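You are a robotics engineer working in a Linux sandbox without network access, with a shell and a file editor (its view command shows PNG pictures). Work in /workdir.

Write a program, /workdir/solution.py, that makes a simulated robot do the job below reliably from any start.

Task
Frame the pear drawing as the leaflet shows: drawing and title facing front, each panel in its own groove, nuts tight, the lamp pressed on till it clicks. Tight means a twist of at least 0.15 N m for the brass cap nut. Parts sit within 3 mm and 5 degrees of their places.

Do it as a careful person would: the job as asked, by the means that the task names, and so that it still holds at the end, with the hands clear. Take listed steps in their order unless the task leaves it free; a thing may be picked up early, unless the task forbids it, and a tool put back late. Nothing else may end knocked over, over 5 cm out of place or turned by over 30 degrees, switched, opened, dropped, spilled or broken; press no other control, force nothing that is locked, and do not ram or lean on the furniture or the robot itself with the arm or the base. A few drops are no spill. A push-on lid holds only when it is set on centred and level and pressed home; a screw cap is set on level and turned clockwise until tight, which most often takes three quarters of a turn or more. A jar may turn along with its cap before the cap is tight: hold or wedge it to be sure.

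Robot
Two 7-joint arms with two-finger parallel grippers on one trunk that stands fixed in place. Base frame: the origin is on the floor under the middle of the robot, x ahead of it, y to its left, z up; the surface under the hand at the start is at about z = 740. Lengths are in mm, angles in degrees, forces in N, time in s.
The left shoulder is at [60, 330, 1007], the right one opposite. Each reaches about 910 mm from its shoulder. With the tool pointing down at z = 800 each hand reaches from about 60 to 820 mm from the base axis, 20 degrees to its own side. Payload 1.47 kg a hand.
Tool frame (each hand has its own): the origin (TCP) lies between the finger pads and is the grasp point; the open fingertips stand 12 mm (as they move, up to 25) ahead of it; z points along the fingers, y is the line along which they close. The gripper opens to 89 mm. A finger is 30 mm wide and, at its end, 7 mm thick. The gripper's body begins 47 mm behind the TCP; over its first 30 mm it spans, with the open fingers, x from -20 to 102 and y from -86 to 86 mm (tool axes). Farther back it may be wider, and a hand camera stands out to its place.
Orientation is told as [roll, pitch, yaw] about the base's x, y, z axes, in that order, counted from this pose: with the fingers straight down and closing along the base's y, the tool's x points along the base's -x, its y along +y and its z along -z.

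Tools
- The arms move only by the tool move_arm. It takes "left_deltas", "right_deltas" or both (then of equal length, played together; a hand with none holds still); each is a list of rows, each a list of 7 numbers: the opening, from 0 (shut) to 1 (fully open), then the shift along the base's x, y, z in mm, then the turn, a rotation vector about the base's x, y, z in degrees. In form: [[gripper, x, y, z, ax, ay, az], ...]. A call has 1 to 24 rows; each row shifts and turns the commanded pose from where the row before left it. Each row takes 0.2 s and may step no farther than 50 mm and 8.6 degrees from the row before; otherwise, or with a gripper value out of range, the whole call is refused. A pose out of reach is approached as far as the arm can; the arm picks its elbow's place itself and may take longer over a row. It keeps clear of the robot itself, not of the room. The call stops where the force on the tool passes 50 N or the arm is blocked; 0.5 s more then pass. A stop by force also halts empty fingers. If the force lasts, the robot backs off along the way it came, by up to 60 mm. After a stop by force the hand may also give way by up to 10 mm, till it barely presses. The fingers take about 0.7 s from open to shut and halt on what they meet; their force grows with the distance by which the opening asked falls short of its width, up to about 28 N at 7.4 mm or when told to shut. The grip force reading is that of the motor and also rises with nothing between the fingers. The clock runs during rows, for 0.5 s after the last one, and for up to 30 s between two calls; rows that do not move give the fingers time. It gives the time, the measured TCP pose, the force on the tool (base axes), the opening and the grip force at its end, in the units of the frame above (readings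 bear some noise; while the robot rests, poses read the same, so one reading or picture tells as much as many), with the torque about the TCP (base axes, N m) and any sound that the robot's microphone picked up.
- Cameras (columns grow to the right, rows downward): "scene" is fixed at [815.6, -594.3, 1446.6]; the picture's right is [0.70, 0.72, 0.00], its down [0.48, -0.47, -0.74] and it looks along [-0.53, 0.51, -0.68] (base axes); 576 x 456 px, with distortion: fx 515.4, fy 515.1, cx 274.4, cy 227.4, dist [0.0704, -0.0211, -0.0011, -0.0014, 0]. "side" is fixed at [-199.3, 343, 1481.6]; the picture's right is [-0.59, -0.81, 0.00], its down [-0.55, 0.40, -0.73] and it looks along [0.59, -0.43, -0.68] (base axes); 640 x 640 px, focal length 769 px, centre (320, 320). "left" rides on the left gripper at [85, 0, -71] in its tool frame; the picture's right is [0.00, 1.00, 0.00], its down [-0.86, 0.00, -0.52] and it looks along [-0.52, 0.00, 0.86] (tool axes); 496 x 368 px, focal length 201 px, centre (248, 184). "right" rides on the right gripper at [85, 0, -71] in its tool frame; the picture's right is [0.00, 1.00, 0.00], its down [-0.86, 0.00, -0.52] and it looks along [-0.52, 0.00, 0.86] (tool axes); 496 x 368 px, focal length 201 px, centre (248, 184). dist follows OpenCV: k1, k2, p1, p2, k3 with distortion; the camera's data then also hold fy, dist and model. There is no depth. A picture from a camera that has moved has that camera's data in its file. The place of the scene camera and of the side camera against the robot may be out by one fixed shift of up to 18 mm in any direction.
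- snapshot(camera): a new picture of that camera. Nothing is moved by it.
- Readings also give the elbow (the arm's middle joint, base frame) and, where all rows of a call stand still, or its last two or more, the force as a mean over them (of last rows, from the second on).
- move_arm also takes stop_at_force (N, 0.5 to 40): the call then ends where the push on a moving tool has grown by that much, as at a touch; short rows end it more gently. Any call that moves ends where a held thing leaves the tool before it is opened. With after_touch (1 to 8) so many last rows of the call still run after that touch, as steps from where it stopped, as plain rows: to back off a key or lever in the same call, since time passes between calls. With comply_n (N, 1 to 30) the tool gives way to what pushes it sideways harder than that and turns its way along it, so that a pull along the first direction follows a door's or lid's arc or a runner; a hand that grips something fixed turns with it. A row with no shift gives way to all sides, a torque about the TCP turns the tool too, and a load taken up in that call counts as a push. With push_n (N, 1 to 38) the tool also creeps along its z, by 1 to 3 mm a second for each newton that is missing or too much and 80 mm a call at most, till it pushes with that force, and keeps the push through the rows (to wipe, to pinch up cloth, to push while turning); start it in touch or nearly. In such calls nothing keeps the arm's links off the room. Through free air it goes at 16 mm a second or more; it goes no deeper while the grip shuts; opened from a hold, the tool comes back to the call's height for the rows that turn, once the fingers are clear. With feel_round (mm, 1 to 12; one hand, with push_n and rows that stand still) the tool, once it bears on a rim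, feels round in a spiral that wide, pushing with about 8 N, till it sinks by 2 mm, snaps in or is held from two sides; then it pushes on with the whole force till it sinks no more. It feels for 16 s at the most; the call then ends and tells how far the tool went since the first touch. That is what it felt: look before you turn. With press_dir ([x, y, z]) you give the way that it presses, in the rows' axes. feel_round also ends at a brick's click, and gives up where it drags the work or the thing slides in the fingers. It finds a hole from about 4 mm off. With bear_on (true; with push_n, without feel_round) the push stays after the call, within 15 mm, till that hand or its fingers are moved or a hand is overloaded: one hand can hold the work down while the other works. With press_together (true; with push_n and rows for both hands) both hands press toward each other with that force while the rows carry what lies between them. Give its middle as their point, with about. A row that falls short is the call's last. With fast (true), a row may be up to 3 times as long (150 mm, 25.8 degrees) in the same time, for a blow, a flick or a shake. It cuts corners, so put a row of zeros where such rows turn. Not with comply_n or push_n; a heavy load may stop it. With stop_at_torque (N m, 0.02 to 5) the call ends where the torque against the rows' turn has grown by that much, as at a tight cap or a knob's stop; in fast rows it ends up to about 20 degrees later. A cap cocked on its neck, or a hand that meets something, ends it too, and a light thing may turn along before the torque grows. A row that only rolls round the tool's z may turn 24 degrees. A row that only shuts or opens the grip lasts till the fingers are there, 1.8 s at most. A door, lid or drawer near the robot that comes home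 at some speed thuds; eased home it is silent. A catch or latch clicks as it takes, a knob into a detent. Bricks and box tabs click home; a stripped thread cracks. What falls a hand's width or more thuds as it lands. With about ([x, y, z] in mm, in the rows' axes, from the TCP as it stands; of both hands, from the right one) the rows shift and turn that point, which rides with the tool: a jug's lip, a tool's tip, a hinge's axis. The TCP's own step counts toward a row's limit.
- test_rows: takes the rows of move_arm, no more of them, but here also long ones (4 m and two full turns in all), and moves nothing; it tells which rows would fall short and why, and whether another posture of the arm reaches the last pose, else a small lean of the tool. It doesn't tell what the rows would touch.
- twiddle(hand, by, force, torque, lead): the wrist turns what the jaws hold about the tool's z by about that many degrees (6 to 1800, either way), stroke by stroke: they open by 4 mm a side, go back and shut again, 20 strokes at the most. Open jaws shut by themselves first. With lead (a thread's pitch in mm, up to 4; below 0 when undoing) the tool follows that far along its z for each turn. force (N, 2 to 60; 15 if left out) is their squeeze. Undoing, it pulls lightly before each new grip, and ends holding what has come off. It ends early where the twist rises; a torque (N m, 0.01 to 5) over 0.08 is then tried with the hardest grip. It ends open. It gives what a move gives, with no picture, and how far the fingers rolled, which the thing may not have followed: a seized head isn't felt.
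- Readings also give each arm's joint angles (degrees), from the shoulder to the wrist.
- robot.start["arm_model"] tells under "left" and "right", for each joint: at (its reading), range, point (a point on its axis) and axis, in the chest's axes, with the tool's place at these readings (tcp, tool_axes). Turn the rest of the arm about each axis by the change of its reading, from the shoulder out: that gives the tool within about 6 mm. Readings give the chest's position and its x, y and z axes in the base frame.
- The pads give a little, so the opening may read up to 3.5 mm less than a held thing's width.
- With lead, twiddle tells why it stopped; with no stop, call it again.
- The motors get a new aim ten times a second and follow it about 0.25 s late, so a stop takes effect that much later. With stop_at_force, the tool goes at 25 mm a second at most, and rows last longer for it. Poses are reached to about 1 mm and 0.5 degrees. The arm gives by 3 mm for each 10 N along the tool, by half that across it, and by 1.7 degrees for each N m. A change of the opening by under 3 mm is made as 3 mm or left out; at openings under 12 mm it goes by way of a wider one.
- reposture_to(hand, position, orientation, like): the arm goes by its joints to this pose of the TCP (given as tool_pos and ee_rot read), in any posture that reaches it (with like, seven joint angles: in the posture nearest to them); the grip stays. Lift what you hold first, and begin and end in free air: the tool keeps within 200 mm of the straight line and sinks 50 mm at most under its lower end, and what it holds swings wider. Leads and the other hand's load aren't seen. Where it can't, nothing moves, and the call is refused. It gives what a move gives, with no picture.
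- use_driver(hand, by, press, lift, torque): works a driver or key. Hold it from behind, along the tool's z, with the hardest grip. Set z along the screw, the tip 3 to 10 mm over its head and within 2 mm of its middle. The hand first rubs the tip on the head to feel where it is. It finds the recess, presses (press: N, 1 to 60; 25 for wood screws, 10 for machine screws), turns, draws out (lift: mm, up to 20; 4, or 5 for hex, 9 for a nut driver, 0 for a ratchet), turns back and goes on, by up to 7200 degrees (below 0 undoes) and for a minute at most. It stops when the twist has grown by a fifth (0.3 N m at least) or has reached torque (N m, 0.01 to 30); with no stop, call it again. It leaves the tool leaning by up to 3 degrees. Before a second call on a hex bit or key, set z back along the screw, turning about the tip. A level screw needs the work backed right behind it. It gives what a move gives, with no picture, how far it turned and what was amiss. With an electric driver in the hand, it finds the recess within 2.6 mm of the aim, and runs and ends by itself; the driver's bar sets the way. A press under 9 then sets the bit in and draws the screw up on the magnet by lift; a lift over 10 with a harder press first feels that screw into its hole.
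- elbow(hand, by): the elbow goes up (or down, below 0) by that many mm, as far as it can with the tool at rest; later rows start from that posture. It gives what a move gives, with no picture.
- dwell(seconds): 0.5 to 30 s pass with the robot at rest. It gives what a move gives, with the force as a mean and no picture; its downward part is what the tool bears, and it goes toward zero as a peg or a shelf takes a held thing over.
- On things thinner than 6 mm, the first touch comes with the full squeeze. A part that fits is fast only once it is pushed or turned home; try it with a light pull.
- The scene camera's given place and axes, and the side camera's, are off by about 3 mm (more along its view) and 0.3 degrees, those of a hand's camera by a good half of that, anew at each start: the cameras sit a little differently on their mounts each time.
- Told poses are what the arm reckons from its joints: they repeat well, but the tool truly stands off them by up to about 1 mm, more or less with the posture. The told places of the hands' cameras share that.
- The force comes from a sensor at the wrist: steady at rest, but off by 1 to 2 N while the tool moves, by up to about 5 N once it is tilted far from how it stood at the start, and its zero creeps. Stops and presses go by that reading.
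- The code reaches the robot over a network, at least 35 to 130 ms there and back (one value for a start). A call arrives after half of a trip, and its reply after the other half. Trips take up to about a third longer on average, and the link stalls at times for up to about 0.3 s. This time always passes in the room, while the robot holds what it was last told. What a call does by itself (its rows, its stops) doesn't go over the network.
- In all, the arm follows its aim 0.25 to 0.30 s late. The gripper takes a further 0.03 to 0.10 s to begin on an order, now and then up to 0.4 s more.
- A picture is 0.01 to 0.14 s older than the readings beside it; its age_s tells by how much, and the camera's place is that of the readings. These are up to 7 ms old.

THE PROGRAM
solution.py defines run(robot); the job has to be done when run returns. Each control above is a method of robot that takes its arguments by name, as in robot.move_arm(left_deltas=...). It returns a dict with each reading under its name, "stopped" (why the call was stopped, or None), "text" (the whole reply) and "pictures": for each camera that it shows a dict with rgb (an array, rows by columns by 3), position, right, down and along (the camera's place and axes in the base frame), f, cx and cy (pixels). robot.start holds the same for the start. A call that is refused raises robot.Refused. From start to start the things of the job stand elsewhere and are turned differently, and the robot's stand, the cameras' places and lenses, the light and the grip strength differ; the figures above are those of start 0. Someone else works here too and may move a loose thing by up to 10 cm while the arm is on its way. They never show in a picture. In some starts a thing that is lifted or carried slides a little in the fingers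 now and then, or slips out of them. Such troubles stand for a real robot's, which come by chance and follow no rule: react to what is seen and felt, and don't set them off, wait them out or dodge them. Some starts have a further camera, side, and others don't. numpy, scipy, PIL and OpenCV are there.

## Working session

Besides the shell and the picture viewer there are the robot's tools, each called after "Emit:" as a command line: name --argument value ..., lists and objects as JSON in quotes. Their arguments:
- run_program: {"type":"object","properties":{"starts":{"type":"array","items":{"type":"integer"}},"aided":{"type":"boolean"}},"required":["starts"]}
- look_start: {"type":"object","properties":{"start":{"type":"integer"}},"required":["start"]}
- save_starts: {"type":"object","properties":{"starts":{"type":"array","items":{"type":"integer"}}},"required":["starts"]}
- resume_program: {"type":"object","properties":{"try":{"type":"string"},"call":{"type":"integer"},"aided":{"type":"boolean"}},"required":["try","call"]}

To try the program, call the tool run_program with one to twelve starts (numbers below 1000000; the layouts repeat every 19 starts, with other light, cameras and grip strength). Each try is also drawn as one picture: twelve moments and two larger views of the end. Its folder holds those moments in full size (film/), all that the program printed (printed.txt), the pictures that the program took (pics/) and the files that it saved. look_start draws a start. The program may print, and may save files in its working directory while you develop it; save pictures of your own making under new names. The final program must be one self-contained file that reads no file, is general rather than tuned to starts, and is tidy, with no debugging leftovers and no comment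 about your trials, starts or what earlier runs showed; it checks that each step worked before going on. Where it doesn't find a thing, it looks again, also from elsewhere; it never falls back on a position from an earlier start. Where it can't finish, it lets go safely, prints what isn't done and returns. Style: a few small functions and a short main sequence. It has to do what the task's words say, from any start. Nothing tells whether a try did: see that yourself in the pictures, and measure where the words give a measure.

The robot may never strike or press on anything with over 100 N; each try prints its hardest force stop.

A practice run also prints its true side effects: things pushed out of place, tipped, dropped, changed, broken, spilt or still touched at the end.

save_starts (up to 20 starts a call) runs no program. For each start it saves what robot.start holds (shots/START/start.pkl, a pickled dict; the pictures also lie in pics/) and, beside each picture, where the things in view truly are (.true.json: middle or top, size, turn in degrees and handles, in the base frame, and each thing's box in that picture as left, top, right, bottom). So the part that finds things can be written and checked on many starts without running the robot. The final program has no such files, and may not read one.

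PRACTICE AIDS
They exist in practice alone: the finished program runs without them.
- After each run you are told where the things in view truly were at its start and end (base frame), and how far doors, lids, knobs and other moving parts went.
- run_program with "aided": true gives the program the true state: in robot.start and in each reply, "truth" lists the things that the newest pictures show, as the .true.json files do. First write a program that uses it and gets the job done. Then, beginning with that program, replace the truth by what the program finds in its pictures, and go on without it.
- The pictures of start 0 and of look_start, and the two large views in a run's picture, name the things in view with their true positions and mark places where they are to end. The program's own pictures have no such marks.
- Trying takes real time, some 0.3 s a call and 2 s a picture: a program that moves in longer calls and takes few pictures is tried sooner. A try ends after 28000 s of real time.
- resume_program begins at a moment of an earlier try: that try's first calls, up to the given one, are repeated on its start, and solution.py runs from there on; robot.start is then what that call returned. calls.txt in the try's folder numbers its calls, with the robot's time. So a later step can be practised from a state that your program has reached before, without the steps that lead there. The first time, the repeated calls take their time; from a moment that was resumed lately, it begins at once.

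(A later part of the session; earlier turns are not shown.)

```bash
cd /workdir && cat src/c_vision.py src/d_arm.py
```

```text
# ---------------------------------------------------------------- fitting shapes to pictures

def ramp(value, low, high):
    return np.clip((value - low) / (high - low), 0, 1)


def tints(image):
    """How much each pixel looks like each of the colours; the gripper's body tells what is white."""
    logs = np.log(image + 8)
    logs = logs - logs[..., 1:2]
    red, _, blue = np.moveaxis(logs - np.median(logs[-12:-2, 180:320], (0, 1)), -1, 0)
    dark = np.log(178 / (image[..., 1] + 8))
    walnut = ramp(red + 0.6 * blue + 0.15 * dark, 0.06, 0.14) * ramp(red, 0.06, 0.14)
    brass = ramp(-blue - 1.2 * np.maximum(0, red - 0.1), 0.36, 0.5) * ramp(red, -0.2, -0.1)
    glint = 0.7 * ramp(image[..., :2].min(-1), 235, 248)
    paper = ramp(np.hypot(red, blue), 0.16, 0.1) * ramp(dark, 0.5, 0.3)
    brown = ramp(red, 0.12, 0.18) * ramp(blue, -0.15, -0.25)
    return np.dstack([walnut, np.maximum(brass, glint), paper, ramp(blue, 0.04, 0.1), brown, ramp(red, -0.15, -0.3)]).astype(np.float32)


def slopes(image, line, tangent, reach=1):
    """How steeply the colour changes along lines of pixels; each is the mean of those that lie within reach beside it."""
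    colour = np.mean([cv2.remap(image, (line + 1.2 * k * tangent).astype(np.float32), None, cv2.INTER_LINEAR,
                                borderMode=cv2.BORDER_REPLICATE) for k in range(-reach, reach + 1)], 0)
    return norm(colour[:, 2:] - colour[:, :-2]) / np.sqrt(colour[:, 1:-1].mean(2) / 100 + 0.1)


class View:
    """A picture of a hand's camera. Its pose is the told one, put right by the hand's mount.

    Its backdrop is an earlier picture from the same place: the edges in that one are not a panel's."""

    def __init__(self, picture, hand, robot_boxes):
        axes = np.c_[picture["right"], picture["down"], picture["along"]]
        self.told = pose(picture["position"], Rotation.from_matrix(axes).as_matrix())
        self.hand, self.robot_boxes, self.backdrop = hand, robot_boxes, hand.backdrop
        self.f, self.centre = picture["f"], np.array([picture["cx"], picture["cy"]]) - 0.5
        self.image = cv2.GaussianBlur(picture["rgb"].astype(np.float32), (0, 0), 0.6)
        self.tints = tints(self.image)
        self.hue = 100 + 300 * np.log((self.image[..., :1] + 20) / (self.image[..., 1:2] + 20)) * np.float32([1, -1, 0])
        self.size = np.array(self.image.shape[1::-1])

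    @property
    def pose(self):
        return self.told @ self.hand.mount

    @property
    def eye(self):
        return self.pose[:3, 3]

    def project(self, points):
        T = self.pose
        p = (points - T[:3, 3]) @ T[:3, :3]
        return self.centre + self.f * p[..., :2] / np.maximum(p[..., 2:], 1e-3)

    def inside(self, pixels):
        return ((pixels > 3) & (pixels < self.size - 4)).all(-1)

    def shows(self, points, blockers=NO_BOXES):
        return self.inside(self.project(points)) & ~hidden(points, self.eye, np.vstack([self.robot_boxes, blockers]))

    def sample(self, image, points):
        """The image's values at these points."""
        column, row = np.moveaxis(np.clip(self.project(points) + 0.5, 0, self.size - 1).astype(int), -1, 0)
        return image[row, column]

    def depth(self, boxes):
        """For each pixel, how far ahead the nearest box lies (inf where there is none)."""
        pixels = np.stack(np.meshgrid(np.arange(0.5, self.size[0], 2), np.arange(0.5, self.size[1], 2)), -1).reshape(-1, 2)
        ahead = apply(self.pose, np.c_[(pixels - self.centre) / self.f * 100, np.full(len(pixels), 100)])
        coarse = 100 * first_hit(self.eye, ahead, boxes).reshape(self.size[::-1] // 2)
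        return coarse.repeat(2, 0).repeat(2, 1)

    def edges(self, shape, T, blockers=NO_BOXES):
        """The shape's edge points that show here (base frame), their pixels, and the edges' normals.

        Edges that run close inside the silhouette are left out: the picture can't tell them from it."""
        points, along = shape.outline(apply(inv(T), self.eye))
        points, along = apply(T, points), along @ T[:3, :3].T
        ok = self.shows(points, blockers)
        points, along = points[ok], along[ok]
        rays = points - self.eye
        aside = unit(np.cross(rays, along)) * norm(rays)[:, None] / self.f
        beside = points + np.reshape([0.2, -0.2, 2.2, -2.2], (4, 1, 1)) * aside
        covered = first_hit(self.eye, beside.reshape(-1, 3), T @ shape.blocks).reshape(2, 2, -1) < np.inf
        ok = covered[1].all(0) | ~covered[0].all(0)
        pixels = self.project(points[ok])
        tangent = unit(self.project(points[ok] + along[ok]) - pixels)
        return points[ok], pixels, tangent[:, ::-1] * (1, -1)

    def slopes(self, line, tangent, shape):
        """The slopes that may be this shape's; a clear thing mostly changes the hue of what is behind it."""
        if not self.backdrop or shape not in (PANEL, PANE):
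            return slopes(self.hue if shape.clear else self.image, line, tangent)
        colour, hue = [np.maximum(0, slopes(now, line, tangent, 3) - 1.1 * slopes(then, line, tangent, 3))
                       for now, then in ((self.image, self.backdrop.image), (self.hue, self.backdrop.hue))]
        return 2.5 * np.sqrt(colour * hue) if shape.clear else colour

    def steps(self, pixels, normals, reach, shape):
        """How far along each normal the picture's nearest edge lies, and a weight for its contrast."""
        if not len(pixels):
            return np.zeros(0), np.zeros(0)
        at = np.arange(-reach - 1.5, reach + 1.6, 0.5)
        slope = self.slopes(pixels[:, None] + at[:, None] * normals[:, None], normals[:, None, ::-1] * (1, -1), shape)
        before, here, after, at = slope[:, :-2], slope[:, 1:-1], slope[:, 2:], at[2:-2]
        peak = (here >= before) & (here >= after)
        best = np.arange(len(here)), np.argmax(peak * np.sqrt(here) * np.exp(-(at / reach) ** 2), 1)
        a, b, c = before[best], here[best], after[best]
        offset = at[best[1]] + np.clip(0.25 * (a - c) / np.minimum(a - 2 * b + c, -1e-6), -0.5, 0.5)
        return offset, peak[best] * np.clip((b - 3) / 10, 0, 1)

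    def pull(self, points, normals):
        """How the pixels move along the normals as the points move (per mm, base axes)."""
        R = self.pose[:3, :3]
        p = (points - self.eye) @ R
        return self.f / p[:, 2:] * np.c_[normals, -(normals * p[:, :2]).sum(1) / p[:, 2]] @ R.T


def twist_rows(points, pull, frame):
    """The pulls per mm of shift and per degree of turn, in the axes of frame and about its origin."""
    R = frame[:3, :3]
    return np.c_[pull @ R, np.radians(np.cross(points - frame[:3, 3], pull) @ R)]


def robust_step(rows, offsets, weights, reach, sigma, so_far):
    """The least-squares step that closes the offsets, outliers faded, with a prior of sigma on the total."""
    step, stiffness = np.zeros(rows.shape[1]), np.asarray(sigma, float) ** -2.0
    for spread in (0.8, 0.5, 0.35, 0.25, 0.25):
        w = weights / (1 + ((offsets - rows @ step) / (spread * reach)) ** 2) ** 2 / (0.6 * reach) ** 2
        step = np.linalg.solve(rows.T @ (rows * w[:, None]) + np.diag(stiffness),
                               rows.T @ (w * offsets) - stiffness * so_far)
    return step


def fit(jobs, views, blockers=NO_BOXES, reaches=(5, 3, 2, 1.5, 1.5), slack=0.1, mounts=False):
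    """The poses at which the shapes' edges lie on those of the pictures.

    A job is (shape, pose, sigma, frame): sigma tells how far the shape may shift and turn in that frame.
    Each camera may stand off by slack; with mounts, how the cameras sit on the hands is found as well."""
    hands = list(dict.fromkeys(view.hand for view in views)) if mounts else []
    sigma = np.concatenate([job[2] for job in jobs] + [[1.5] * 3 + [0.2] * 3] * len(hands) + [[slack] * 3] * len(views))
    total, poses = np.zeros(len(sigma)), [job[1] for job in jobs]
    for reach in reaches:
        for k, hand in enumerate(hands, len(jobs)):
            hand.mount = pose(*total[6 * k:6 * k + 6].reshape(2, 3))
        found = []
        for (j, (shape, _, _, frame)), (k, view) in itertools.product(enumerate(jobs), enumerate(views)):
            own = slice(len(sigma) - 3 * k - 3, len(sigma) - 3 * k)
            others = [T @ job[0].boxes for i, (job, T) in enumerate(zip(jobs, poses)) if i != j]
            before = grown(np.vstack([blockers] + others), -0.3)
            points, pixels, normals = view.edges(shape, pose(total[own]) @ poses[j], before)
            pull, rows = view.pull(points, normals), np.zeros((len(points), len(sigma)))
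            rows[:, 6 * j:6 * j + 6], rows[:, own] = twist_rows(points, pull, frame), pull
            if mounts:
                mount = 6 * (len(jobs) + hands.index(view.hand))
                rows[:, mount:mount + 6] = -twist_rows(points, pull, view.pose)
            found.append((rows, *view.steps(pixels, normals, reach, shape)))
        total += robust_step(*map(np.concatenate, zip(*found)), reach, sigma, total)
        poses = [frame @ pose(*total[6 * j:6 * j + 6].reshape(2, 3)) @ inv(frame) @ T
                 for j, (_, T, _, frame) in enumerate(jobs)]
    return poses


def fit_one(shape, T, sigma, views, blockers=NO_BOXES, reaches=(5, 3, 2, 1.5)):
    """As fit, for one shape that may shift and turn in the base's axes."""
    return fit([(shape, T, sigma, pose(apply(T, shape.middle)))], views, blockers, reaches)[0]


def edge_hits(shape, T, views, blockers):
    """For each of the shape's visible edge points, how well it lies on an edge of the pictures (0 to 1)."""
    steps = [view.steps(*view.edges(shape, T, blockers)[1:], 1.5, shape) for view in views]
    return np.concatenate([weight * np.exp(-(offset / 0.9) ** 2) for offset, weight in steps])


def support(shape, T, views, blockers=NO_BOXES):
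    """The share of the shape's visible edge points that lie on an edge of the pictures."""
    hits = edge_hits(shape, T, views, blockers)
    return hits.sum() / (len(hits) + 10)


def shifted(shape, T, views, blockers):
    """Whether the pictures rather show the shape somewhere else along its length."""
    along = np.eye(3)[shape.size.argmax()]
    here, *there = [(edge_hits(shape, T @ pose(by * along), views, blockers) - 0.15).sum()
                    for by in (0, *range(-100, -9, 2), *range(10, 101, 2))]
    return shape is not NUT and max(there) > 1.2 * max(0, here) + 6


# ---------------------------------------------------------------- finding shapes by their colours

CUBE_TURNS = np.array([pose(turn=R) for R in Rotation.create_group("O").as_matrix()])


class Evidence:
    """What the pictures say of a point: near 1 where all show the colour there, below 0 where they don't."""

    def __init__(self, views, known):
        self.views = views
        self.depths = [view.depth(view.robot_boxes) for view in views]
        self.maps = []
        sheets = boxes_of(thing for thing in known if thing.shape is LEAFLET)
        for view in views:
            glint = view.tints[..., PAPER] * (view.depth(sheets) == np.inf)
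            doubt = np.maximum(glint, ramp(view.image[..., 1], 70, 45))[..., None]
            votes = (view.tints - 1.5 * (1 - view.tints) * (1 - doubt))[..., :4].copy()
            self.maps.append(cv2.GaussianBlur(cv2.dilate(cv2.medianBlur(votes, 3), None), (0, 0), 1))
        for thing in known:
            self.explain(thing)

    def explain(self, thing):
        """From now on the thing hides what is behind it, and its own colour counts for little."""
        for view, depth, votes in zip(self.views, self.depths, self.maps):
            for b, colour in zip(grown(thing.boxes, 2), thing.shape.colours):
                own = view.depth([b])
                np.minimum(depth, own + 3, out=depth)
                np.minimum(votes[..., colour], 0.1, out=votes[..., colour], where=own < np.inf)

    def __call__(self, points, colours):
        total, count = 0, 0.7
        for view, depth, votes in zip(self.views, self.depths, self.maps):
            T = view.pose.astype(np.float32)
            p = (points.astype(np.float32) - T[:3, 3]) @ T[:3, :3]
            scale = view.f / np.maximum(p[..., 2], 1)
            column, row = [np.clip(p[..., k] * scale + view.centre[k] + 0.5, 0, view.size[k] - 1).astype(int) for k in (0, 1)]
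            shows = (column % (view.size[0] - 1) > 0) & (row % (view.size[1] - 1) > 0) & (p[..., 2] < depth[row, column])
            total, count = total + shows * votes[row, column, colours], count + shows
        return total / np.maximum(count, 3.5)

    def score(self, shape, poses):
        """How well the shape's colours show within it, and not beyond."""
        votes = self(apply(poses, np.vstack([shape.spots, shape.beyond])), np.r_[shape.spot_colours, [shape.colours[0]] * len(shape.beyond)])
        return votes[..., :len(shape.spots)].mean(-1) - 0.3 * np.maximum(votes[..., len(shape.spots):], -0.5).mean(-1)


def grooviness(T, views, blockers):
    """Up to 1 where a post's +y face shows grooves, below 0 where it shows none, 0 where it isn't seen."""
    across = np.arange(-15, 15, 1.25)
    marks = apply(T, [[(x, 11.5, z) for x in across] for z in range(25, 170, 10)])
    wave = np.exp(2j * np.pi * across / (GROOVES[0] - GROOVES[1])) * np.cos(np.pi * across / 30) ** 2 / 6
    total, weight = 0, 0.3
    for view in views:
        rays, shows = view.eye - marks[:, 12], view.shows(marks[:, 0], blockers) & view.shows(marks[:, -1], blockers)
        share = ramp(unit(rays) @ T[:3, 1] * view.f / norm(rays), 0.35, 0.6) * shows / len(marks)
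        shade = np.log(8 + cv2.remap(view.image[..., 0], view.project(marks).astype(np.float32), None, cv2.INTER_LINEAR))
        total, weight = total + abs(share @ shade @ wave) - 0.03 * share.sum(), weight + share.sum()
    return min(1, 30 * total / weight)


def climb(score, poses, shift, turn, random):
    """The poses, made better by ever smaller random steps; the worse ones of each place are dropped on the way."""
    scores = score(poses)
    for size in np.geomspace(1, 0.15, 28):
        order = np.argsort(-scores)
        cells = (poses[order, :3, 3] // 50) @ (1, 100, 10000)
        crowd = np.tril(cells[:, None] == cells, -1).sum(1)
        keep = order[np.argsort(0.04 * crowd - scores[order])[:int(40 + 400 * size ** 3)]]
        poses, scores = poses[keep], scores[keep]
        steps = random.normal(size=((2 if size > 0.5 else 8) * len(keep), 6))
        steps *= size * (random.random(steps.shape) < 0.4)
        moves = np.tile(np.eye(4), (len(steps), 1, 1))
        moves[:, :3, 3], moves[:, :3, :3] = shift * steps[:, :3], Rotation.from_rotvec(turn * steps[:, 3:], degrees=True).as_matrix()
        tries = poses @ moves.reshape(-1, *poses.shape)
        tries, tried = np.vstack([poses[None], tries]), np.vstack([scores, score(tries)])
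        best = tried.argmax(0), np.arange(len(poses))
        poses, scores = tries[best], tried[best]
    return poses[np.argsort(-scores)]


def distinct(poses, apart, most):
    """The first few of the poses that lie apart from each other."""
    kept = []
    for T in poses:
        if len(kept) < most and all(norm(T[:3, 3] - K[:3, 3]) > apart for K in kept):
            kept.append(T)
    return np.array(kept)


def likeliness(shape, poses, evidence, floor):
    """The evidence for each pose, with a liking for upright ones and none for those sunk into the table."""
    sunk = np.maximum(0, floor - apply(poses, shape.corners)[..., 2].min(-1))
    return evidence.score(shape, poses) - 0.03 * sunk + 0.12 * ramp(poses[..., 2, 2], 0.8, 0.95)


def best_fit(shape, poses, evidence, floor, blockers, reaches):
    """The best of the fits that begin at these poses, and its merit: about 1 for a true one."""
    found = []
    for T in poses:
        T = fit_one(shape, T, [4] * 3 + [1e-3 if shape is NUT else 6] * 3, evidence.views, blockers, reaches)
        found.append((0.5 * likeliness(shape, T, evidence, floor) + support(shape, T, evidence.views, blockers), T))
    return max(found, key=lambda option: option[0])


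def rolled(shape, T, rolls=(0, -24, -12, 12, 24), flips=(0,)):
    """The pose rolled about the shape's length and turned end for end; a nut is taken to stand."""
    lengthwise, middle = np.eye(3)[shape.size.argmax()], pose(shape.middle)
    turns = [pose(turn=flip * np.roll(lengthwise, 1)) @ pose(turn=roll * lengthwise) for roll in rolls for flip in flips]
    return [T] if shape is NUT else T @ middle @ turns @ inv(middle)


def hunt(shape, evidence, points, floor, blockers):
    """The shape's best pose among the points of its colour, after its merit."""
    random, lengthwise = np.random.default_rng(0), np.eye(3)[shape.size.argmax()]
    votes = evidence(points, shape.colours[0]) * ~within(points, blockers)
    points, weights = points[votes > 0.3], votes[votes > 0.3] ** 2
    if len(points) < 2:
        return 0, None
    first, second = points[random.choice(len(points), (2, 40000), p=weights / weights.sum())]
    near = np.abs(norm(second - first) / shape.size.max() - 0.6) < 0.35
    seeds, back = np.array([pose(p) for p in first[:300]]), pose(-shape.middle)
    if shape is not NUT and near.any():
        turns = CUBE_TURNS[np.abs(CUBE_TURNS[:, 2, :3] @ lengthwise) > 0.5]
        seeds = np.array([aimed((a + b) / 2, b - a, Z + 0.01) for a, b in zip(first[near][:1000], second[near])])
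        seeds = (seeds[:, None] @ turns[random.integers(8, size=(len(seeds), 3))]).reshape(-1, 4, 4)
    rough = climb(lambda poses: likeliness(shape, poses @ back, evidence, floor), seeds,
                  shape.size.max() / 14 + 2, 18 * (shape is not NUT), random)
    merit, T = best_fit(shape, distinct(rough, 12, 7) @ back, evidence, floor, blockers, (5, 3, 1.5))
    for _ in range(2):
        guesses = rolled(shape, T, range(0, 360, 30), (0, 180))
        before, (merit, T) = merit, best_fit(shape, guesses, evidence, floor, blockers, (4, 2, 1.5))
        if merit > max(1, before - 0.02) and merit < before + 0.1:
            break
    merit, T = best_fit(shape, rolled(shape, T), evidence, floor, blockers, (3, 2, 1.5))
    return merit * ~within(apply(T, [shape.middle]), blockers)[0], T


# ---------------------------------------------------------------- arms

MAST = box((-160, 0), 150, (0, 2000))  # the robot's own, between the arms


def tool_pose(reply, side):
    turn = Rotation.from_euler("xyz", reply[side + "_ee_rot"], degrees=True).as_matrix()
    return pose(reply[side + "_tool_pos"], turn @ np.diag([-1.0, 1, -1]))


class Arm:
    """One arm's kinematics; works on whole batches of postures (n x 7)."""

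    def __init__(self, start, side):
        model = start["arm_model"][side]
        chest = pose(start["chest position"], np.transpose(start["chest axes"]))
        self.at, self.range = np.array(model["at"]), np.array(model["range"])
        self.points, self.axes = apply(chest, model["point"]), unit(np.array(model["axis"]) @ chest[:3, :3].T)
        self.cross = np.cross(np.eye(3), self.axes[:, None])
        self.tool = chest @ pose(model["tcp"], Rotation.from_matrix(np.transpose(model["tool_axes"])).as_matrix())
        self.shoulder = self.points[1]
        self.column = pose(self.shoulder) @ box(110, 110, (-300, 70))
        self.keep_out = pose(self.shoulder) @ box(180, 180, (-300, 250))  # for the other arm
        self.outward = np.sign(self.shoulder[1])
        mirror, ahead = np.diag([1, -self.outward, 1, 1]), -self.outward * self.axes[4]
        elbow, forearm, wrist = [aimed(self.points[5], z, self.axes[j]) @ mirror
                                 for z, j in ((ahead, 3), (ahead, 5), (self.tool[:3, 2], 5))]
        upper_arm = aimed(self.shoulder, self.points[3] - self.shoulder, self.axes[3])
        self.bones = np.array([upper_arm @ box(110, 140, (-45, 345)), elbow @ box((-42, 122), (-105, 50), (-388, -230)),
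                               elbow @ box(80, 80, (-230, -120)), forearm @ box(70, (-100, -30), (-150, 35)),
                               wrist @ box(78, (-95, 48), 78), wrist @ box(span(-76, 76), 76, (-45, 100))])

    def links(self, q):
        """How each link has moved since the start."""
        a = np.radians(q - self.at)[..., None, None]
        links = np.tile(np.eye(4), (len(q), 7, 1, 1))
        links[..., :3, :3] += np.sin(a) * self.cross + (1 - np.cos(a)) * (self.cross @ self.cross)
        links[..., :3, 3] = self.points - (links[..., :3, :3] @ self.points[..., None])[..., 0]
        for j in range(1, 7):
            links[:, j] = links[:, j - 1] @ links[:, j]
        return links

    def tools(self, q):
        return self.links(q)[:, 6] @ self.tool

    def boxes(self, q):
        """The arm's boxes, from the upper arm out."""
        return self.links(q)[:, [2, 3, 3, 4, 5, 5]] @ self.bones

    def slack(self, q):
        """How far the joints are from their ends, and the elbow from stretched."""
        return np.minimum(np.minimum(q - self.range[:, 0], self.range[:, 1] - q).min(-1), (q[..., 3] - 23) / 2)

    def solve(self, targets, q, rounds=4, swing=None):
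        """The postures nearest to q that put the tool at the targets, and by how much they miss.

        With swing, the upper arm's roll is drawn toward that angle as well."""
        q = np.array(np.broadcast_to(q, (len(targets), 7)), float)
        for left in range(rounds, -1, -1):
            links = self.links(q)
            T = links[:, 6] @ self.tool
            shift, turn = gap(T, targets)
            error = np.c_[shift, 300 * np.radians(turn)]
            if not left:
                return q, norm(error)
            axes = (links[..., :3, :3] @ self.axes[..., None])[..., 0]
            points = (links[..., :3, :3] @ self.points[..., None])[..., 0] + links[..., :3, 3]
            J = np.concatenate([np.cross(axes, T[:, None, :3, 3] - points), 300 * axes], 2)
            drift = np.zeros_like(q)
            if swing is not None and left > 3:
                drift[:, 2] = np.radians(np.clip(swing - q[:, 2], -25, 25))
            error = error * np.minimum(1, 150 / (norm(error)[:, None] + 1e-9)) - (drift[:, None] @ J)[:, 0]
            step = J @ np.linalg.solve(J.transpose(0, 2, 1) @ J + 100 * np.eye(6), error[..., None])
            q += np.degrees(step[..., 0] + drift)

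    def postures(self, targets, swing=0):
        """Elbow-up postures for the targets, and by how much they miss."""
        q = np.tile([0, 0, 0, 110, 0, 70, 0.0], (len(targets), 1))
        ahead = self.tools(q[:1])[0, :2, 3] - self.shoulder[:2]
        wrist = (targets[:, :3, 3] - 200 * targets[:, :3, 2] - self.shoulder)[:, :2]
        q[:, 0] = np.degrees(np.angle((wrist @ (1, 1j)) / (ahead @ (1, 1j)))) * self.axes[0, 2]
        R = self.tools(q)[:, :3, :3].transpose(0, 2, 1) @ targets[:, :3, :3]
        roll = np.degrees(np.arctan2(R[:, 1, 0] - R[:, 0, 1], R[:, 0, 0] + R[:, 1, 1]))
        q[:, 6] = roll * np.sign(self.axes[6] @ self.tool[:3, 2])
        q, miss = self.solve(targets, q, 16, swing)
        q[:, ::2] = (q[:, ::2] + 180) % 360 - 180
        return q, miss

    def track(self, paths, q):
        """The postures in which the controller follows each path (n x m poses) from q, and the worst miss."""
        postures, misses = [], []
        for targets in np.swapaxes(paths, 0, 1):
            q, miss = self.solve(targets, q)
            postures.append(q)
            misses.append(miss)
        return np.stack(postures, 1), np.max(misses, 0)
```

```bash
cd /workdir && cat src/e_hand.py src/f_scene.py
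```

```text
# ---------------------------------------------------------------- hands

ROOM = 25  # the distance that a travelling hand likes to keep
STEADY = 0.35  # a smaller turn only adds to the error


class Hand:
    """One arm with its gripper and camera, and what it holds."""

    def __init__(self, robot, side, scene):
        self.robot, self.side, self.scene = robot, side, scene
        self.arm, self.other = Arm(robot.start, side), None
        self.mount, self.opening, self.backdrop = pose(), FULL_OPENING, None
        self.load = self.hold = self.span = None  # the thing in the fingers, its pose in the tool's frame, its width
        self.read(robot.start)

    def read(self, reply):
        self.pose, self.width = tool_pose(reply, self.side), reply[self.side + "_grip_width"]
        self.q, self.force = np.array(reply[self.side + "_joint angles"]), np.array(reply[self.side + "_contact_force"])
        if self.load:
            self.load.pose = self.pose @ self.hold

    def call(self, control, **arguments):
        reply = getattr(self.robot, control)(**arguments)
        self.read(reply)
        self.backdrop = None
        self.scene.clicked |= "snap" in str(reply.get("heard"))
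        if self.load and (self.width < 1 or "left the tool" in str(reply["stopped"])):
            name, self.load.pose, self.load = self.load.name, None, None
            raise Trouble(f"the {name} slipped out of the fingers")
        return reply

    def move(self, poses, step=30, **options):
        """Goes through the poses on straight lines; only a touch that was asked for may stop it."""
        rows = []
        for A, B in zip([self.pose] + list(poses), poses):
            shift, turn = gap(A, B)
            turn *= norm(turn) > (STEADY if len(poses) == 1 else 0.01)
            n = int(max(norm(shift) / step, norm(turn) / 8.5)) + 1
            rows += [[self.opening / FULL_OPENING] + np.r_[shift / n, turn / n].round(3).tolist()] * n
        for k in range(0, len(rows), 24):
            reply = self.call("move_arm", **{self.side + "_deltas": rows[k:k + 24]}, **options)
            if reply["stopped"] and "row's line" in reply["stopped"]:
                break
            if reply["stopped"] or any("out of reach" in key for key in reply):
                raise Trouble(f"the {self.side} hand didn't get through: {reply['stopped'] or 'out of reach'}")
        return reply

    def carry(self, poses, **options):
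        """As move, with poses of the thing in the fingers."""
        if norm(gap(self.load.pose, poses[-1])[1]) < STEADY:
            poses = [pose(T[:3, 3], self.load.pose[:3, :3]) for T in poses]
        return self.move(poses @ inv(self.hold), **options)

    def grip(self, opening):
        self.opening = float(np.clip(opening, 0, FULL_OPENING))
        self.call("move_arm", **{self.side + "_deltas": [[self.opening / FULL_OPENING] + [0] * 6]})

    def push_down(self, **options):
        """Presses straight down with a steady, light force."""
        self.call("move_arm", **{self.side + "_deltas": [[0] * 7] * 8}, push_n=8, press_dir=[0, 0, -1], **options)

    def snap(self):
        picture = self.robot.snapshot(camera=self.side)["pictures"][self.side]
        return View(picture, self, np.vstack([grown(self.pose @ gripper_boxes(self.width), 1.5), self.other.body()]))

    def carried(self):
        """The boxes that move with the tool, in its frame."""
        return np.vstack([hand_boxes(self.width)] + ([self.hold @ self.load.shape.boxes] if self.load else []))

    def body(self):
        return np.vstack([self.pose @ hand_boxes(self.width), self.arm.boxes(self.q[None])[0], [self.arm.column]])

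    def room(self, poses):
        """How free the bare hand is at each of these poses."""
        return separation(np.array(poses)[:, None] @ hand_boxes(self.width), np.vstack([self.obstacles(), self.other.body()]))

    def swept(self, path):
        """The room that hand and arm take on a path from here."""
        q = self.arm.track(np.array([path]), self.q)[0][0]
        return np.vstack([*np.array(path)[:, None] @ self.carried(), *self.arm.boxes(q)])

    def obstacles(self, *but):
        return np.vstack([self.scene.boxes(self.load, *but), [self.arm.column, self.other.arm.keep_out, MAST]])

    def clearance(self, q, carried, obstacles, limits=True):
        """For each posture, how free it is of the obstacles (mm) and of its limits: the joints' ends and, with a load, the table's edge."""
        flat = q.reshape(-1, 7)
        tools = self.arm.tools(flat)
        free = [separation(np.concatenate([tools[:, None] @ carried, self.arm.boxes(flat)[:, 1:]], 1), obstacles, ROOM)]
        if limits:
            free.append(4 * self.arm.slack(flat))
        if limits and self.load:
            free.append(6 + (apply(inv(self.scene.board) @ tools @ self.hold, [self.load.shape.middle])[:, 0, 0] - TABLE_EDGE) / 4)
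        return np.min(free, 0).reshape(q.shape[:-1])

    def postures(self, paths, carried, obstacles):
        """For each path (n x m poses): the best posture to begin it in, and the least clearance on the way."""
        best, starts = np.full(len(paths), -99.0), np.zeros((len(paths), 7))
        for swing in (0, 40, -40):
            k = np.flatnonzero(best < 3)
            if len(k):
                q, miss = self.arm.track(paths[k], self.arm.postures(paths[k, 0], swing)[0])
                free = np.where(miss < 1, self.clearance(q, carried, obstacles).min(1), -99)
                better = free > best[k]
                best[k[better]], starts[k[better]] = free[better], q[better, 0]
        return starts, best

    def route(self, goal, q_goal, obstacles):
        """Postures to pass on straight joint lines to the goal, or None."""
        ends, carried = np.array([self.pose, goal]), self.carried()
        q_ends = np.array([self.arm.solve(ends[:1], self.q)[0][0], q_goal])
        free_ends = self.clearance(q_ends, carried, obstacles)
        inward = unit((self.arm.shoulder - ends[:, :3, 3]) * (1, 1, 0))
        top = ends[:, 2, 3].max()
        lifts = [(0, 0), (50, 50)] + [top + up - ends[:, 2, 3] for up in (0, 50, 100, 160, 230, 300)]
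        vias = [pose(lift[k] * Z + back * inward[k]) @ ends[k] for lift in lifts for back in (0, 110) for k in (0, 1)]
        vias = self.arm.solve(np.array(vias), np.tile(q_ends, (len(vias) // 2, 1)), 8)[0].reshape(-1, 2, 7)
        at = np.r_[np.linspace(0, 1, 10), np.linspace(1, 2, 24), np.linspace(2, 3, 10)]
        blend, random = np.maximum(0, 1 - np.abs(at[:, None] - range(4))), np.random.default_rng(0)
        for tries_left in range(14, -1, -1):
            routes = np.array([[q_ends[0], *pair, q_ends[1]] for pair in vias])
            q = blend @ routes
            free, tips = self.clearance(q, carried, obstacles), self.arm.tools(q.reshape(-1, 7))[:, :3, 3]
            ramp = (free_ends + 0.25 * norm(tips[:, None] - ends[:, :3, 3])).min(1).reshape(free.shape)
            lack = np.maximum(0, np.minimum(ROOM, ramp) - free)
            k = np.argmin(norm(np.diff(routes, axis=1)).sum(1) + 10 * lack.max(1) + lack.sum(1))
            if lack[k].max() < 6 or not tries_left and free[k].min() > min(6, *free_ends) - 2:
                return routes[k]
            vias = vias[k] + random.normal(size=(24, 2, 7)) * np.linspace(0, 16, 24)[:, None, None]
        return None

    def travel(self, goal, q_goal, then=()):
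        """Goes to the goal clear of everything, in a posture like q_goal, from which it can go on through then."""
        onward = self.arm.track(np.array([[goal, *then]]), q_goal)[0][0]
        if not self.other.load and self.clearance(onward, self.carried(), self.other.body(), False).min() < ROOM:
            self.other.park()
        if not self.go(goal, onward, then) and (self.other.load or not self.other.park() or not self.go(goal, onward, then)):
            raise NoWay(f"the {self.side} hand finds no way")

    def go(self, goal, onward, then=()):
        """Follows a route to the goal, if there is one: by rows where they keep the arm clear, else by its joints."""
        obstacles = np.vstack([self.obstacles(), grown(self.other.body(), 10)])
        route = self.route(goal, onward[0], obstacles)
        if route is None:
            return False
        path = self.rows(route)
        q, miss = self.arm.track(np.array([[*path, *then]]), route[0])
        wanted = min(15, self.clearance(np.r_[route, onward], NO_BOXES, obstacles).min()) - 3
        if miss[0] > 2 or self.clearance(q[0], NO_BOXES, obstacles).min() < wanted:
            if not all(np.abs(q - self.q).max() < 3 or self.reposture(q) for q in route[1:]):
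                return False
            path = [goal]
        self.move(path)
        return True

    def reposture(self, q, halvings=3):
        """Goes to a posture by the joints, half the way first where the robot won't go at once; tells whether it got there."""
        T = self.arm.tools(q[None])[0]
        turn = Rotation.from_matrix(T[:3, :3] @ np.diag([-1.0, 1, -1])).as_euler("xyz", degrees=True)
        try:
            self.call("reposture_to", hand=self.side, position=T[:3, 3].tolist(), orientation=turn.tolist(), like=q.tolist())
            return True
        except self.robot.Refused:
            return halvings > 0 and all(self.reposture(via, halvings - 1) for via in ((self.q + q) / 2, q))

    def rows(self, route):
        """The tool's poses along a route, a row apart."""
        fine = np.vstack([np.linspace(a, b, 60) for a, b in zip(route, route[1:])])
        tools = self.arm.tools(fine)
        shift, turn = gap(tools[:-1], tools[1:])
        clock = np.r_[0, np.cumsum(np.max([norm(shift) / 28, norm(turn) / 8, np.abs(np.diff(fine, axis=0)).max(1) / 9], 0))]
        ticks = np.linspace(0, clock[-1], int(clock[-1]) + 2)[1:]
        return self.arm.tools(np.transpose([np.interp(ticks, clock, joint) for joint in fine.T]))

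    def back_off(self):
        """Takes the hand, and what it holds, out from among the things, by the first way that is free for it."""
        for _ in range(7):
            back = -self.pose[:3, 2]
            ways = [Z, back, unit(back * (1, 1, 0))] if self.load else [back, Z, unit(back * (1, 1, 0))]
            ways.append(unit((self.arm.shoulder - self.pose[:3, 3]) * (1, 1, 0)))
            paths = np.array([[pose(by * way) @ self.pose for by in range(0, 31, 5)] for way in ways])
            q, miss = self.arm.track(paths, self.q)
            paths = paths[(miss < 1) & (self.arm.slack(q[:, -1]) > 0)]
            free = [path for path in paths if self.room(path).min() > min(3, *self.room(path[:1])) - 1]
            clear = separation(self.pose @ self.carried()[None], self.obstacles())[0] > 12
            if clear or not free or self.move(free[0][-1:], step=5, stop_at_force=15)["stopped"]:
                return

    def park(self):
        """Goes out of the other hand's way; tells whether it moved."""
        outward = self.arm.outward
        rests = np.array([aimed(self.arm.shoulder + (x, y * outward, 150), -Z, -outward * X) for x, y in ((250, 110), (130, 220))])
        q, free = self.postures(rests[:, None], self.carried(), np.vstack([self.obstacles(), self.other.body()]))
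        k = free.argmax()
        return norm(gap(self.pose, rests[k])[0]) > 20 and self.go(rests[k], q[k:k + 1])


def look(hands, target, eyes, costs, avoid=NO_BOXES):
    """A picture of the target from one of the eyes, each of which has its cost; None where no hand gets there."""
    cameras = [aimed(eye, target - eye, (np.cos(a), np.sin(a), 0.01)) @ pose(turn=(-8, 0, 0))
               for eye in eyes for a in np.radians(np.arange(0, 360, 30))]
    tools, costs = cameras @ inv(CAMERA), np.repeat(costs, 12)
    tools, costs = tools[tools[:, 2, 2] < 0.1], costs[tools[:, 2, 2] < 0.1]
    options = []
    for hand in hands:
        q, free = hand.postures(tools[:, None], hand.carried(), np.vstack([hand.obstacles(), grown(avoid, 15)]))
        cost = costs + norm(q - hand.q) + 2 * np.abs(q[:, 2]) + 8 * (ROOM - free)
        options += [(cost[k], hand, tools[k], q[k]) for k in np.flatnonzero(free > 12)]
    for _, hand, goal, q in sorted(options, key=lambda option: option[0])[:3]:
        try:
            hand.travel(goal, q)
            return hand.snap()
        except NoWay:
            continue
    return None


# ---------------------------------------------------------------- finding things

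def find_board(views):
    """The board's rough pose: where a rectangle of the mat's size is greenest."""
    best = (0.35, None)
    grid = np.moveaxis(np.mgrid[-450:451:5, -700:701:5, 0:1], 0, -1)[:, :, 0]
    for yaw in range(-20, 21, 2):
        centre = pose((500, 0, 746), yaw * Z)
        points = apply(centre, grid)
        green = np.max([view.inside(view.project(points)) * view.sample(view.tints[..., GREEN], points) for view in views], 0)
        score = cv2.blur(green, (161, 61))
        k = np.unravel_index(score.argmax(), score.shape)
        if score[k] > best[0]:
            best = score[k], centre @ pose(grid[k] - MAT.middle * (1, 1, 0))
    return best[1]


def calibrate(board, views):
    """The board's exact pose; how the cameras sit on the hands is found along with it."""
    whole = Shape([*PLINTH.blocks, *MAT.blocks, *HOLDERS.blocks[1:]], spacing=4)
    return fit([(whole, board, (10, 10, 0.05, 0.01, 0.01, 2), board)], views, NO_BOXES, (6, 4, 3, 2, 1.5), mounts=True)[0]


def find_leaflet(board, evidence):
    """The leaflet's pose on the table."""
    sheet = apply(LEAFLET.blocks[0], np.mgrid[0:1, -0.95:1:0.19, -0.95:1:0.19].reshape(3, -1).T)
    beside = apply(LEAFLET.blocks[0], [(0, y, z) for y in (-1.08, 1.08) for z in np.arange(-0.9, 0.3, 0.1)]
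                   + [(0, y, -1.1) for y in np.arange(-0.9, 1, 0.1)])
    best, middle = None, board @ pose((280, 0, -6))
    for step in (40, 13, 4):
        poses = np.array([middle @ pose((step * x, step * y, 0), step / 4 * yaw * Z)
                          for x in range(-3, 4) for y in range(-7, 8) for yaw in range(-3, 4)])
        votes = [evidence(apply(poses, points), PAPER).mean(1) for points in (sheet, beside)]
        middle = poses[np.argmax(votes[0] - 0.5 * votes[1])]
    return fit_one(LEAFLET, middle, (5, 5, 0.1, 0.01, 0.01, 2), evidence.views)


def rack_order(views, slots, names):
    """Which of the named panels stands in which slot: each but the pane has a colour of its own."""
    looks = []
    for k, T in enumerate(slots):
        border = apply(T, [(0, y, 139) for y in range(-90, 91, 10)])
        others = np.vstack([NO_BOXES] + [S @ PANEL.boxes for S in slots[:k] + slots[k + 1:]])
        facing = [view for view in views if abs(unit(view.eye - border[9]) @ T[:3, 0]) > 0.2]
        seen = np.vstack([np.zeros(6)] + [view.sample(view.tints, border[view.shows(border, others)]) for view in facing]).mean(0)
        looks.append(dict(zip(PANELS, (seen[BROWN], seen[PAPER], seen[BLUE], 0))))
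    return max(itertools.permutations(names), key=lambda order: sum(look[name] for look, name in zip(looks, order)))


class Scene:
    """What is known of the things on the table."""

    def __init__(self):
        self.board, self.rack, self.known, self.clicked = None, {}, False, False
        self.plinth, self.holders = Thing("plinth", PLINTH), Thing("holders", HOLDERS)
        self.leaflet = Thing("leaflet", LEAFLET)
        self.parts = [Thing(name, shape) for name, shape in PARTS]

    def loose(self):
        return [part for part in self.parts if not part.seat and part.pose is not None]

    def fixed(self):
        return [self.plinth, self.holders] + [part for part in self.parts if part.seat]

    def empty(self):
        """The seats that are still to be filled, in the leaflet's order."""
        return [seat for seat in SEATS if all(part.seat is not seat for part in self.parts)]

    def others(self, *but):
        """The boxes of all things but these."""
        return boxes_of(thing for thing in self.fixed() + self.loose() + [self.leaflet] if thing not in but)

    def boxes(self, *but):
        """All that an arm has to keep clear of; before a survey that is all the space low over the table."""
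        unknown = NO_BOXES if self.known else [box((170, 1200), 2000, (700, 1020))]
        if self.board is None:
            return np.array(unknown)
        return np.vstack([unknown, self.board @ np.vstack([[TABLE], MAT.boxes, WALLS]), self.others(*but)])

    def floor(self, points):
        """The height of the table, the mat or a holder's bottom under each point."""
        level = apply(inv(self.board), points) * (1, 1, 0)
        return self.board[2, 3] - 6 * ~within(level - Z, MAT.boxes) + 4 * within(level + Z, HOLDERS.boxes)

    def find(self, views):
        """Finds the plinth, the leaflet and the loose parts, first where they last were; those that don't show get no pose."""
        if not self.known:
            self.plinth.pose = self.holders.pose = self.board = calibrate(self.board, views)
        hints = {part: self.board @ HOMES[part.name] for part in self.parts if part.name in HOMES and not self.known}
        hints |= {part: part.pose for part in self.loose() if part.name not in PANELS}
        for thing in self.loose() + [self.leaflet]:
            thing.pose = None
        self.find_panels(views)
        self.find_plinth(views)
        self.leaflet.pose = find_leaflet(self.board, Evidence(views, self.fixed() + self.loose()))
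        evidence, floor = Evidence(views, self.fixed() + self.loose() + [self.leaflet]), self.board[2, 3] - 6
        for part, T in hints.items():
            merit, F = best_fit(part.shape, rolled(part.shape, T), evidence, floor, self.others(self.holders), (4, 2, 1.5))
            if merit > 0.3 if part.name in HOMES else merit > 0.9 and not shifted(part.shape, F, views, self.others()):
                part.pose = T if part.name in HOMES else self.settled(part.shape, F, views)
                evidence.explain(part)
        wanted = [part for part in self.parts if part.pose is None and part.name not in PANELS]
        rooms = np.mgrid[-230:330:6, -560:560:6, 0:130:6], np.mgrid[-50:30:6, -130:130:6, 132:280:6]
        grid = apply(self.board, np.hstack([room.reshape(3, -1) for room in rooms]).T)
        for colour in (WALNUT, BRASS):
            points = grid[evidence(grid, colour) > 0.3]
            while shapes := {part.shape: part for part in wanted if part.pose is None and part.shape.colours[0] == colour}:
                options = [(*hunt(shape, evidence, points, floor, self.others()), part) for shape, part in shapes.items()]
                merit, T, part = max(options, key=lambda option: option[0] + option[2].shape.size.max() / 600)
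                if merit < 0.75:
                    break
                part.pose = self.settled(part.shape, T, views)
                evidence.explain(part)
        self.known = True

    def find_plinth(self, views):
        """Finds the plinth anew, in case it was pushed; what is seated on it goes along."""
        before = self.plinth.pose
        around = np.array([before @ pose((x, y, 0), yaw * Z) for x in range(-100, 101, 5) for y in range(-100, 101, 5)
                           for yaw in range(-20, 21, 5)])
        rough = around[Evidence(views, [self.holders] + self.loose()).score(PLINTH, around).argmax()]
        options = []
        for T, liking in ((before, 0.1), (rough, 0)):
            blockers = np.vstack([boxes_of(self.loose()), T @ inv(before) @ boxes_of(self.fixed()[2:])])
            T = fit_one(PLINTH, T, (4, 4, 1e-3, 1e-3, 1e-3, 2), views, blockers, (6, 4, 3, 2, 1.5))
            options.append((support(PLINTH, T, views, blockers) + liking, T))
        move = max(options, key=lambda option: option[0])[1] @ inv(before)
        if norm(apply(move @ before, PLINTH.corners) - apply(before, PLINTH.corners)).max() > 2.5:
            for thing in [self.plinth] + self.fixed()[2:]:
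                thing.pose = move @ thing.pose

    def find_panels(self, views):
        """Finds the panels in the rack."""
        wanted = {part.name: part for part in self.parts if part.name in PANELS and not part.seat}
        slots = [self.board @ pose((x, 285, 4)) for x in RACK_SLOTS]
        if len(wanted) == len(slots):
            self.rack = dict(zip(rack_order(views, slots, PANELS), slots))
        jobs = [(part.shape, self.rack[name], (1, 2, 0.3, 0.1, 2, 0.5), self.rack[name]) for name, part in wanted.items()]
        for part, T in zip(wanted.values(), fit(jobs, views, self.others(), (4, 3, 2, 1.5)) if jobs else ()):
            part.pose = T

    def settled(self, shape, T, views):
        """The pose put right, where the thing lies flat on the mat or the table."""
        side = CUBE_TURNS[(T @ CUBE_TURNS)[:, 2, 2].argmax()]
        middle, blockers = apply(T, shape.middle), self.others()
        flat = aimed(middle, Z, (T @ side)[:3, 1]) @ inv(side) @ pose(-shape.middle)
        corners = apply(flat, shape.corners)
        drops = corners[:, 2].min() - self.floor(corners)
        flat = fit_one(shape, raised(flat, -drops.min()), (3, 3, 1e-3, 1e-3, 1e-3, 3), views, blockers, (3, 2, 1.5))
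        needed = (0.92 if np.ptp(drops) else 0.75) * support(shape, T, views, blockers)
        return flat if abs(drops.min()) < 8 and support(shape, flat, views, blockers) > needed else T


def find_grooves(hands, post, views):
    """Turns the post's pose so that its grooves are where the pictures show them; looks closer where they don't tell."""
    turns, blockers = [post.pose, post.pose @ pose(turn=180 * Z)], hands[0].scene.others(post)
    for tries_left in (2, 1, 0):
        votes = [grooviness(T, views, blockers) for T in turns]
        if np.ptp(votes) > 0.4 or not tries_left:
            break
        ways = unit(RANDOM.normal(size=(400, 3)))
        squareness = np.abs(ways @ post.pose[:3, 1])
        ok = (squareness > 0.55) & (ways[:, 2] > 0.3) & ~hidden(post.middle + 200 * ways, post.middle, blockers)
        eyes, costs = post.middle + 200 * ways[ok][:40], -400 * squareness[ok][:40]
        views = list(filter(None, views + [look(hands, post.middle, eyes, costs)]))
    post.pose = turns[np.argmax(votes)]


def survey(hands):
    """Looks at the whole board from all round and finds what lies there."""
    scene, views = hands[0].scene, []
    if scene.board is None:
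        for hand in hands:
            hand.move([raised(hand.pose, max(0, 1080 - hand.pose[2, 3]))])
        for ahead, hand in itertools.product((500, 650), hands):
            if scene.board is None:
                side = hand.arm.outward * Y
                views.append(look([hand], (ahead, 0, 746) + 130 * side, [(420, 0, 1270) + 260 * side], [0]))
                scene.board = find_board(list(filter(None, views))) if len(views) > 1 else None
        if scene.board is None:
            raise Trouble("the parts board is not in sight")
    for x, y in ((-200, 330), (-200, -30), (-200, -470), (-30, -250), (130, -470), (130, -130), (130, 130), (0, 420)):
        x, y = (x, y) + scene.known * RANDOM.uniform(-50, 50, 2)
        eyes = apply(scene.board, [(x - back, y, 410 + up) for back in (0, 50, 100, 150) for up in (0, 40)])
        views.append(look(hands, apply(scene.board, (0.4 * x, 0.75 * y - 10, 0)), eyes, 40 * np.arange(len(eyes))))
    views = list(filter(None, views))
    scene.find(views)
    for part in scene.loose():
        if part.shape is POST:
            find_grooves(hands, part, views)
```

```bash
cd /workdir && cat ed.py build.py dry.py cl.sh lg.sh; cat tmp/c4.py; ls runs | tail -30
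```

```text
def sub(f,*pairs):
    s=open('/workdir/src/'+f).read()
    for a,b in zip(pairs[::2],pairs[1::2]):
        assert a in s,(f,a)
        s=s.replace(a,b)
    open('/workdir/src/'+f,'w').write(s)
def between(f,a,b,new):
    s=open('/workdir/src/'+f).read();i=s.index(a);j=s.index(b,i+1) if b else len(s)
    open('/workdir/src/'+f,'w').write(s[:i]+new+s[j:])
import glob,sys
src=''.join(open(f).read() for f in sorted(glob.glob('/workdir/src/*.py')))
if len(sys.argv)>1: src+='\n'+open(sys.argv[1]).read()
open('/workdir/solution.py','w').write(src)
"""dry run of solution.py on a kinematic fake robot: python dry.py LAYOUT"""
import sys,os,pickle,traceback,numpy as np
os.makedirs('/tmp/dry'+sys.argv[1],exist_ok=True);os.chdir('/tmp/dry'+sys.argv[1])
for f in('log.txt','calls.log'):
    if os.path.exists(f): os.remove(f)
s=int(sys.argv[1]);G={'__name__':'sol'};exec(compile(open('/workdir/solution.py').read(),'solution.py','exec'),G);globals().update({k:v for k,v in G.items() if k[0]!='_' and k!='print'})
class Robot:
    class Refused(Exception): pass
    def __init__(r):
        r.start=pickle.load(open(f'/workdir/shots/{s}/start.pkl','rb'));r.t=0;r.n=0
        r.arm={k:Arm(r.start,k) for k in('left','right')};r.q={k:np.array(r.start[k+'_joint angles']) for k in r.arm}
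        r.T={k:tool_pose(r.start,k) for k in r.arm};r.w={k:88.7 for k in r.arm}
    def rep(r,**k):
        d=dict(clock=r.t,stopped=None,text='');r.n+=1
        for h in r.arm:
            d.update({h+'_tool_pos':r.T[h][:3,3].round(1).tolist(),h+'_ee_rot':Rotation.from_matrix(r.T[h][:3,:3]@np.diag([-1.,1,-1])).as_euler('xyz',degrees=True).round(2).tolist(),h+'_grip_width':r.w[h],h+'_joint angles':r.q[h].tolist(),h+'_contact_force':[0,0,0],h+'_moment':[0,0,0]})
        d.update(k);return d
    def move_arm(r,left_deltas=None,right_deltas=None,stop_at_force=None,**k):
        h='left' if left_deltas else 'right';rows=left_deltas or right_deltas;assert len(rows)<=24
        f=sys._getframe();names=[]
        while f:
            names.append(f.f_code.co_name)
            if f.f_code.co_name=='pick' and 'plan' in f.f_locals: plan=f.f_locals['plan']
            f=f.f_back
        for row in rows:
            assert norm(np.array(row[1:4]))<=50 and norm(np.array(row[4:]))<=8.6
            r.T[h]=pose(r.T[h][:3,3]+row[1:4],pose(turn=row[4:])[:3,:3]@r.T[h][:3,:3]);r.q[h]=r.arm[h].solve(r.T[h][None],r.q[h])[0][0];r.t+=.2
        if row[0]>0: r.w[h]=row[0]*88.7
        elif 'grip' in names: r.w[h]=plan.width if 'pick' in names else 0
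        r.t+=.6
        if 'feel_foot' in names and stop_at_force==4: r.T[h]=raised(r.T[h],7);return r.rep(stopped="row's line")
        if 'press' in names and stop_at_force: return r.rep(stopped="row's line",heard='snap')
        return r.rep()
    def reposture_to(r,hand,position,orientation,like):
        r.T[hand]=tool_pose({'a_tool_pos':position,'a_ee_rot':orientation},'a');r.q[hand]=np.array(like);r.t+=3;return r.rep()
    def twiddle(r,hand,**k): r.t+=150;r.w[hand]=36;r.k=getattr(r,'k',0)+1;return r.rep(stopped=None if r.k%5 else 'the twist at the wrist rose to the torque asked for',**{'fingers rolled':450})
    def dwell(r,**k): return r.rep()
    def snapshot(r,camera):
        C=r.T[camera]@CAMERA;r.t+=.6
        return r.rep(pictures={camera:dict(rgb=np.full((368,496,3),250 if '<genexpr>' in [f.name for f in traceback.extract_stack()] else 99,np.uint8),position=C[:3,3],right=C[:3,0],down=C[:3,1],along=C[:3,2],f=201,cx=248,cy=184)})
B,L,P=pickle.load(open(f'/workdir/tmp/scene{s}.pk','rb'))
def find(sc,views):
    if not sc.known:
        sc.board=sc.plinth.pose=sc.holders.pose=B;sc.leaflet.pose=L;sc.known=True
        for p,T in zip(sc.parts,P): p.pose=T
        sc.rack={p.name:p.pose for p in sc.parts}
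Scene.find=find;G['find_board']=lambda v:B;G['support']=lambda *a:np.float64(.6);G['edge_hits']=lambda *a:np.full(200,.6)
r=Robot();G['run'](r);print(s,'clock',round(r.t),'calls',r.n)
cl () 
{ 
    awk -v a=$2 -v b=$3 '{n=substr($2,2)+0} n>=a && n<=b' runs/$1/calls.log | sed 's/, / /g; s/q \[[^]]*\]//; s/stopped in row/STOP/; s/(.*hand): the force on the tool//; s/move_arm //' | cut -c1-${4:-125}
}
# lg RUN from to : compact log
lg(){ awk -v a=$2 -v b=$3 '{n=substr($2,2)+0} n>=a && n<=b' runs/$1/log.txt | cut -c8- | sed 's/, / /g; s/-0\.0/0/g; s/\.0\b//g; s/  */ /g; s/\b0\./\./g; s/ tilt / t/' | cut -c1-${4:-135}; }
exec(open('/workdir/dev.py').read())
def closes(name):
    for f in sorted(glob.glob('/workdir/runs/0*/close*.pk')):
        m=load(f)
        if name in m['truth']['name']:
            st=m['state'];sc=Scene();sc.board=sc.holders.pose=st['board'];sc.plinth.pose=st['plinth'];sc.leaflet.pose=st['leaflet'];sc.known=True;sc.rack=st['rack']
            for p,(T,k) in zip(sc.parts,st['parts']): p.pose=T
            hs={k:FakeHand(k) for k in('left','right')}
            for k in hs: hs[k].mount=st['mounts'][k];hs[k].scene=sc
            yield f,m['truth'],[View(p,hs[k],rb) for p,k,rb in m['views']],sc,[v[0]['rgb'] for v in m['views']],hs
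if __name__=='__main__' and len(sys.argv)>2:
    ims=[];h=int(sys.argv[2])
    for f,t,V,sc,raw,hs in closes(sys.argv[1]):
        for v,r in zip(V,raw):
            c=v.project(np.array(t['centre'])).astype(int);im=cv2.resize(r[c[1]-h:c[1]+h,c[0]-h:c[0]+h,::-1],(160,160),interpolation=cv2.INTER_CUBIC)
            cv2.putText(im,f"{t['tilt']} {t['yaw']:.0f}",(2,12),0,.45,(255,255,255));ims.append(im)
        ims+=[ims[-1]*0]*(3-len(V))
    montage(ims,'/workdir/tmp/m1.png',6)
029_start1
029_start5
030_start0
030_start13
030_start18
030_start9
031_start38
031_start39
031_start40
031_start41
031_start44
031_start47
031_start49
031_start51
031_start53
031_start54
031_start55
031_start56
032_start57
032_start60
032_start74
032_start75
033_start11
033_start4
033_start6
033_start8
034_start0
034_start17
034_start5
034_start9
```

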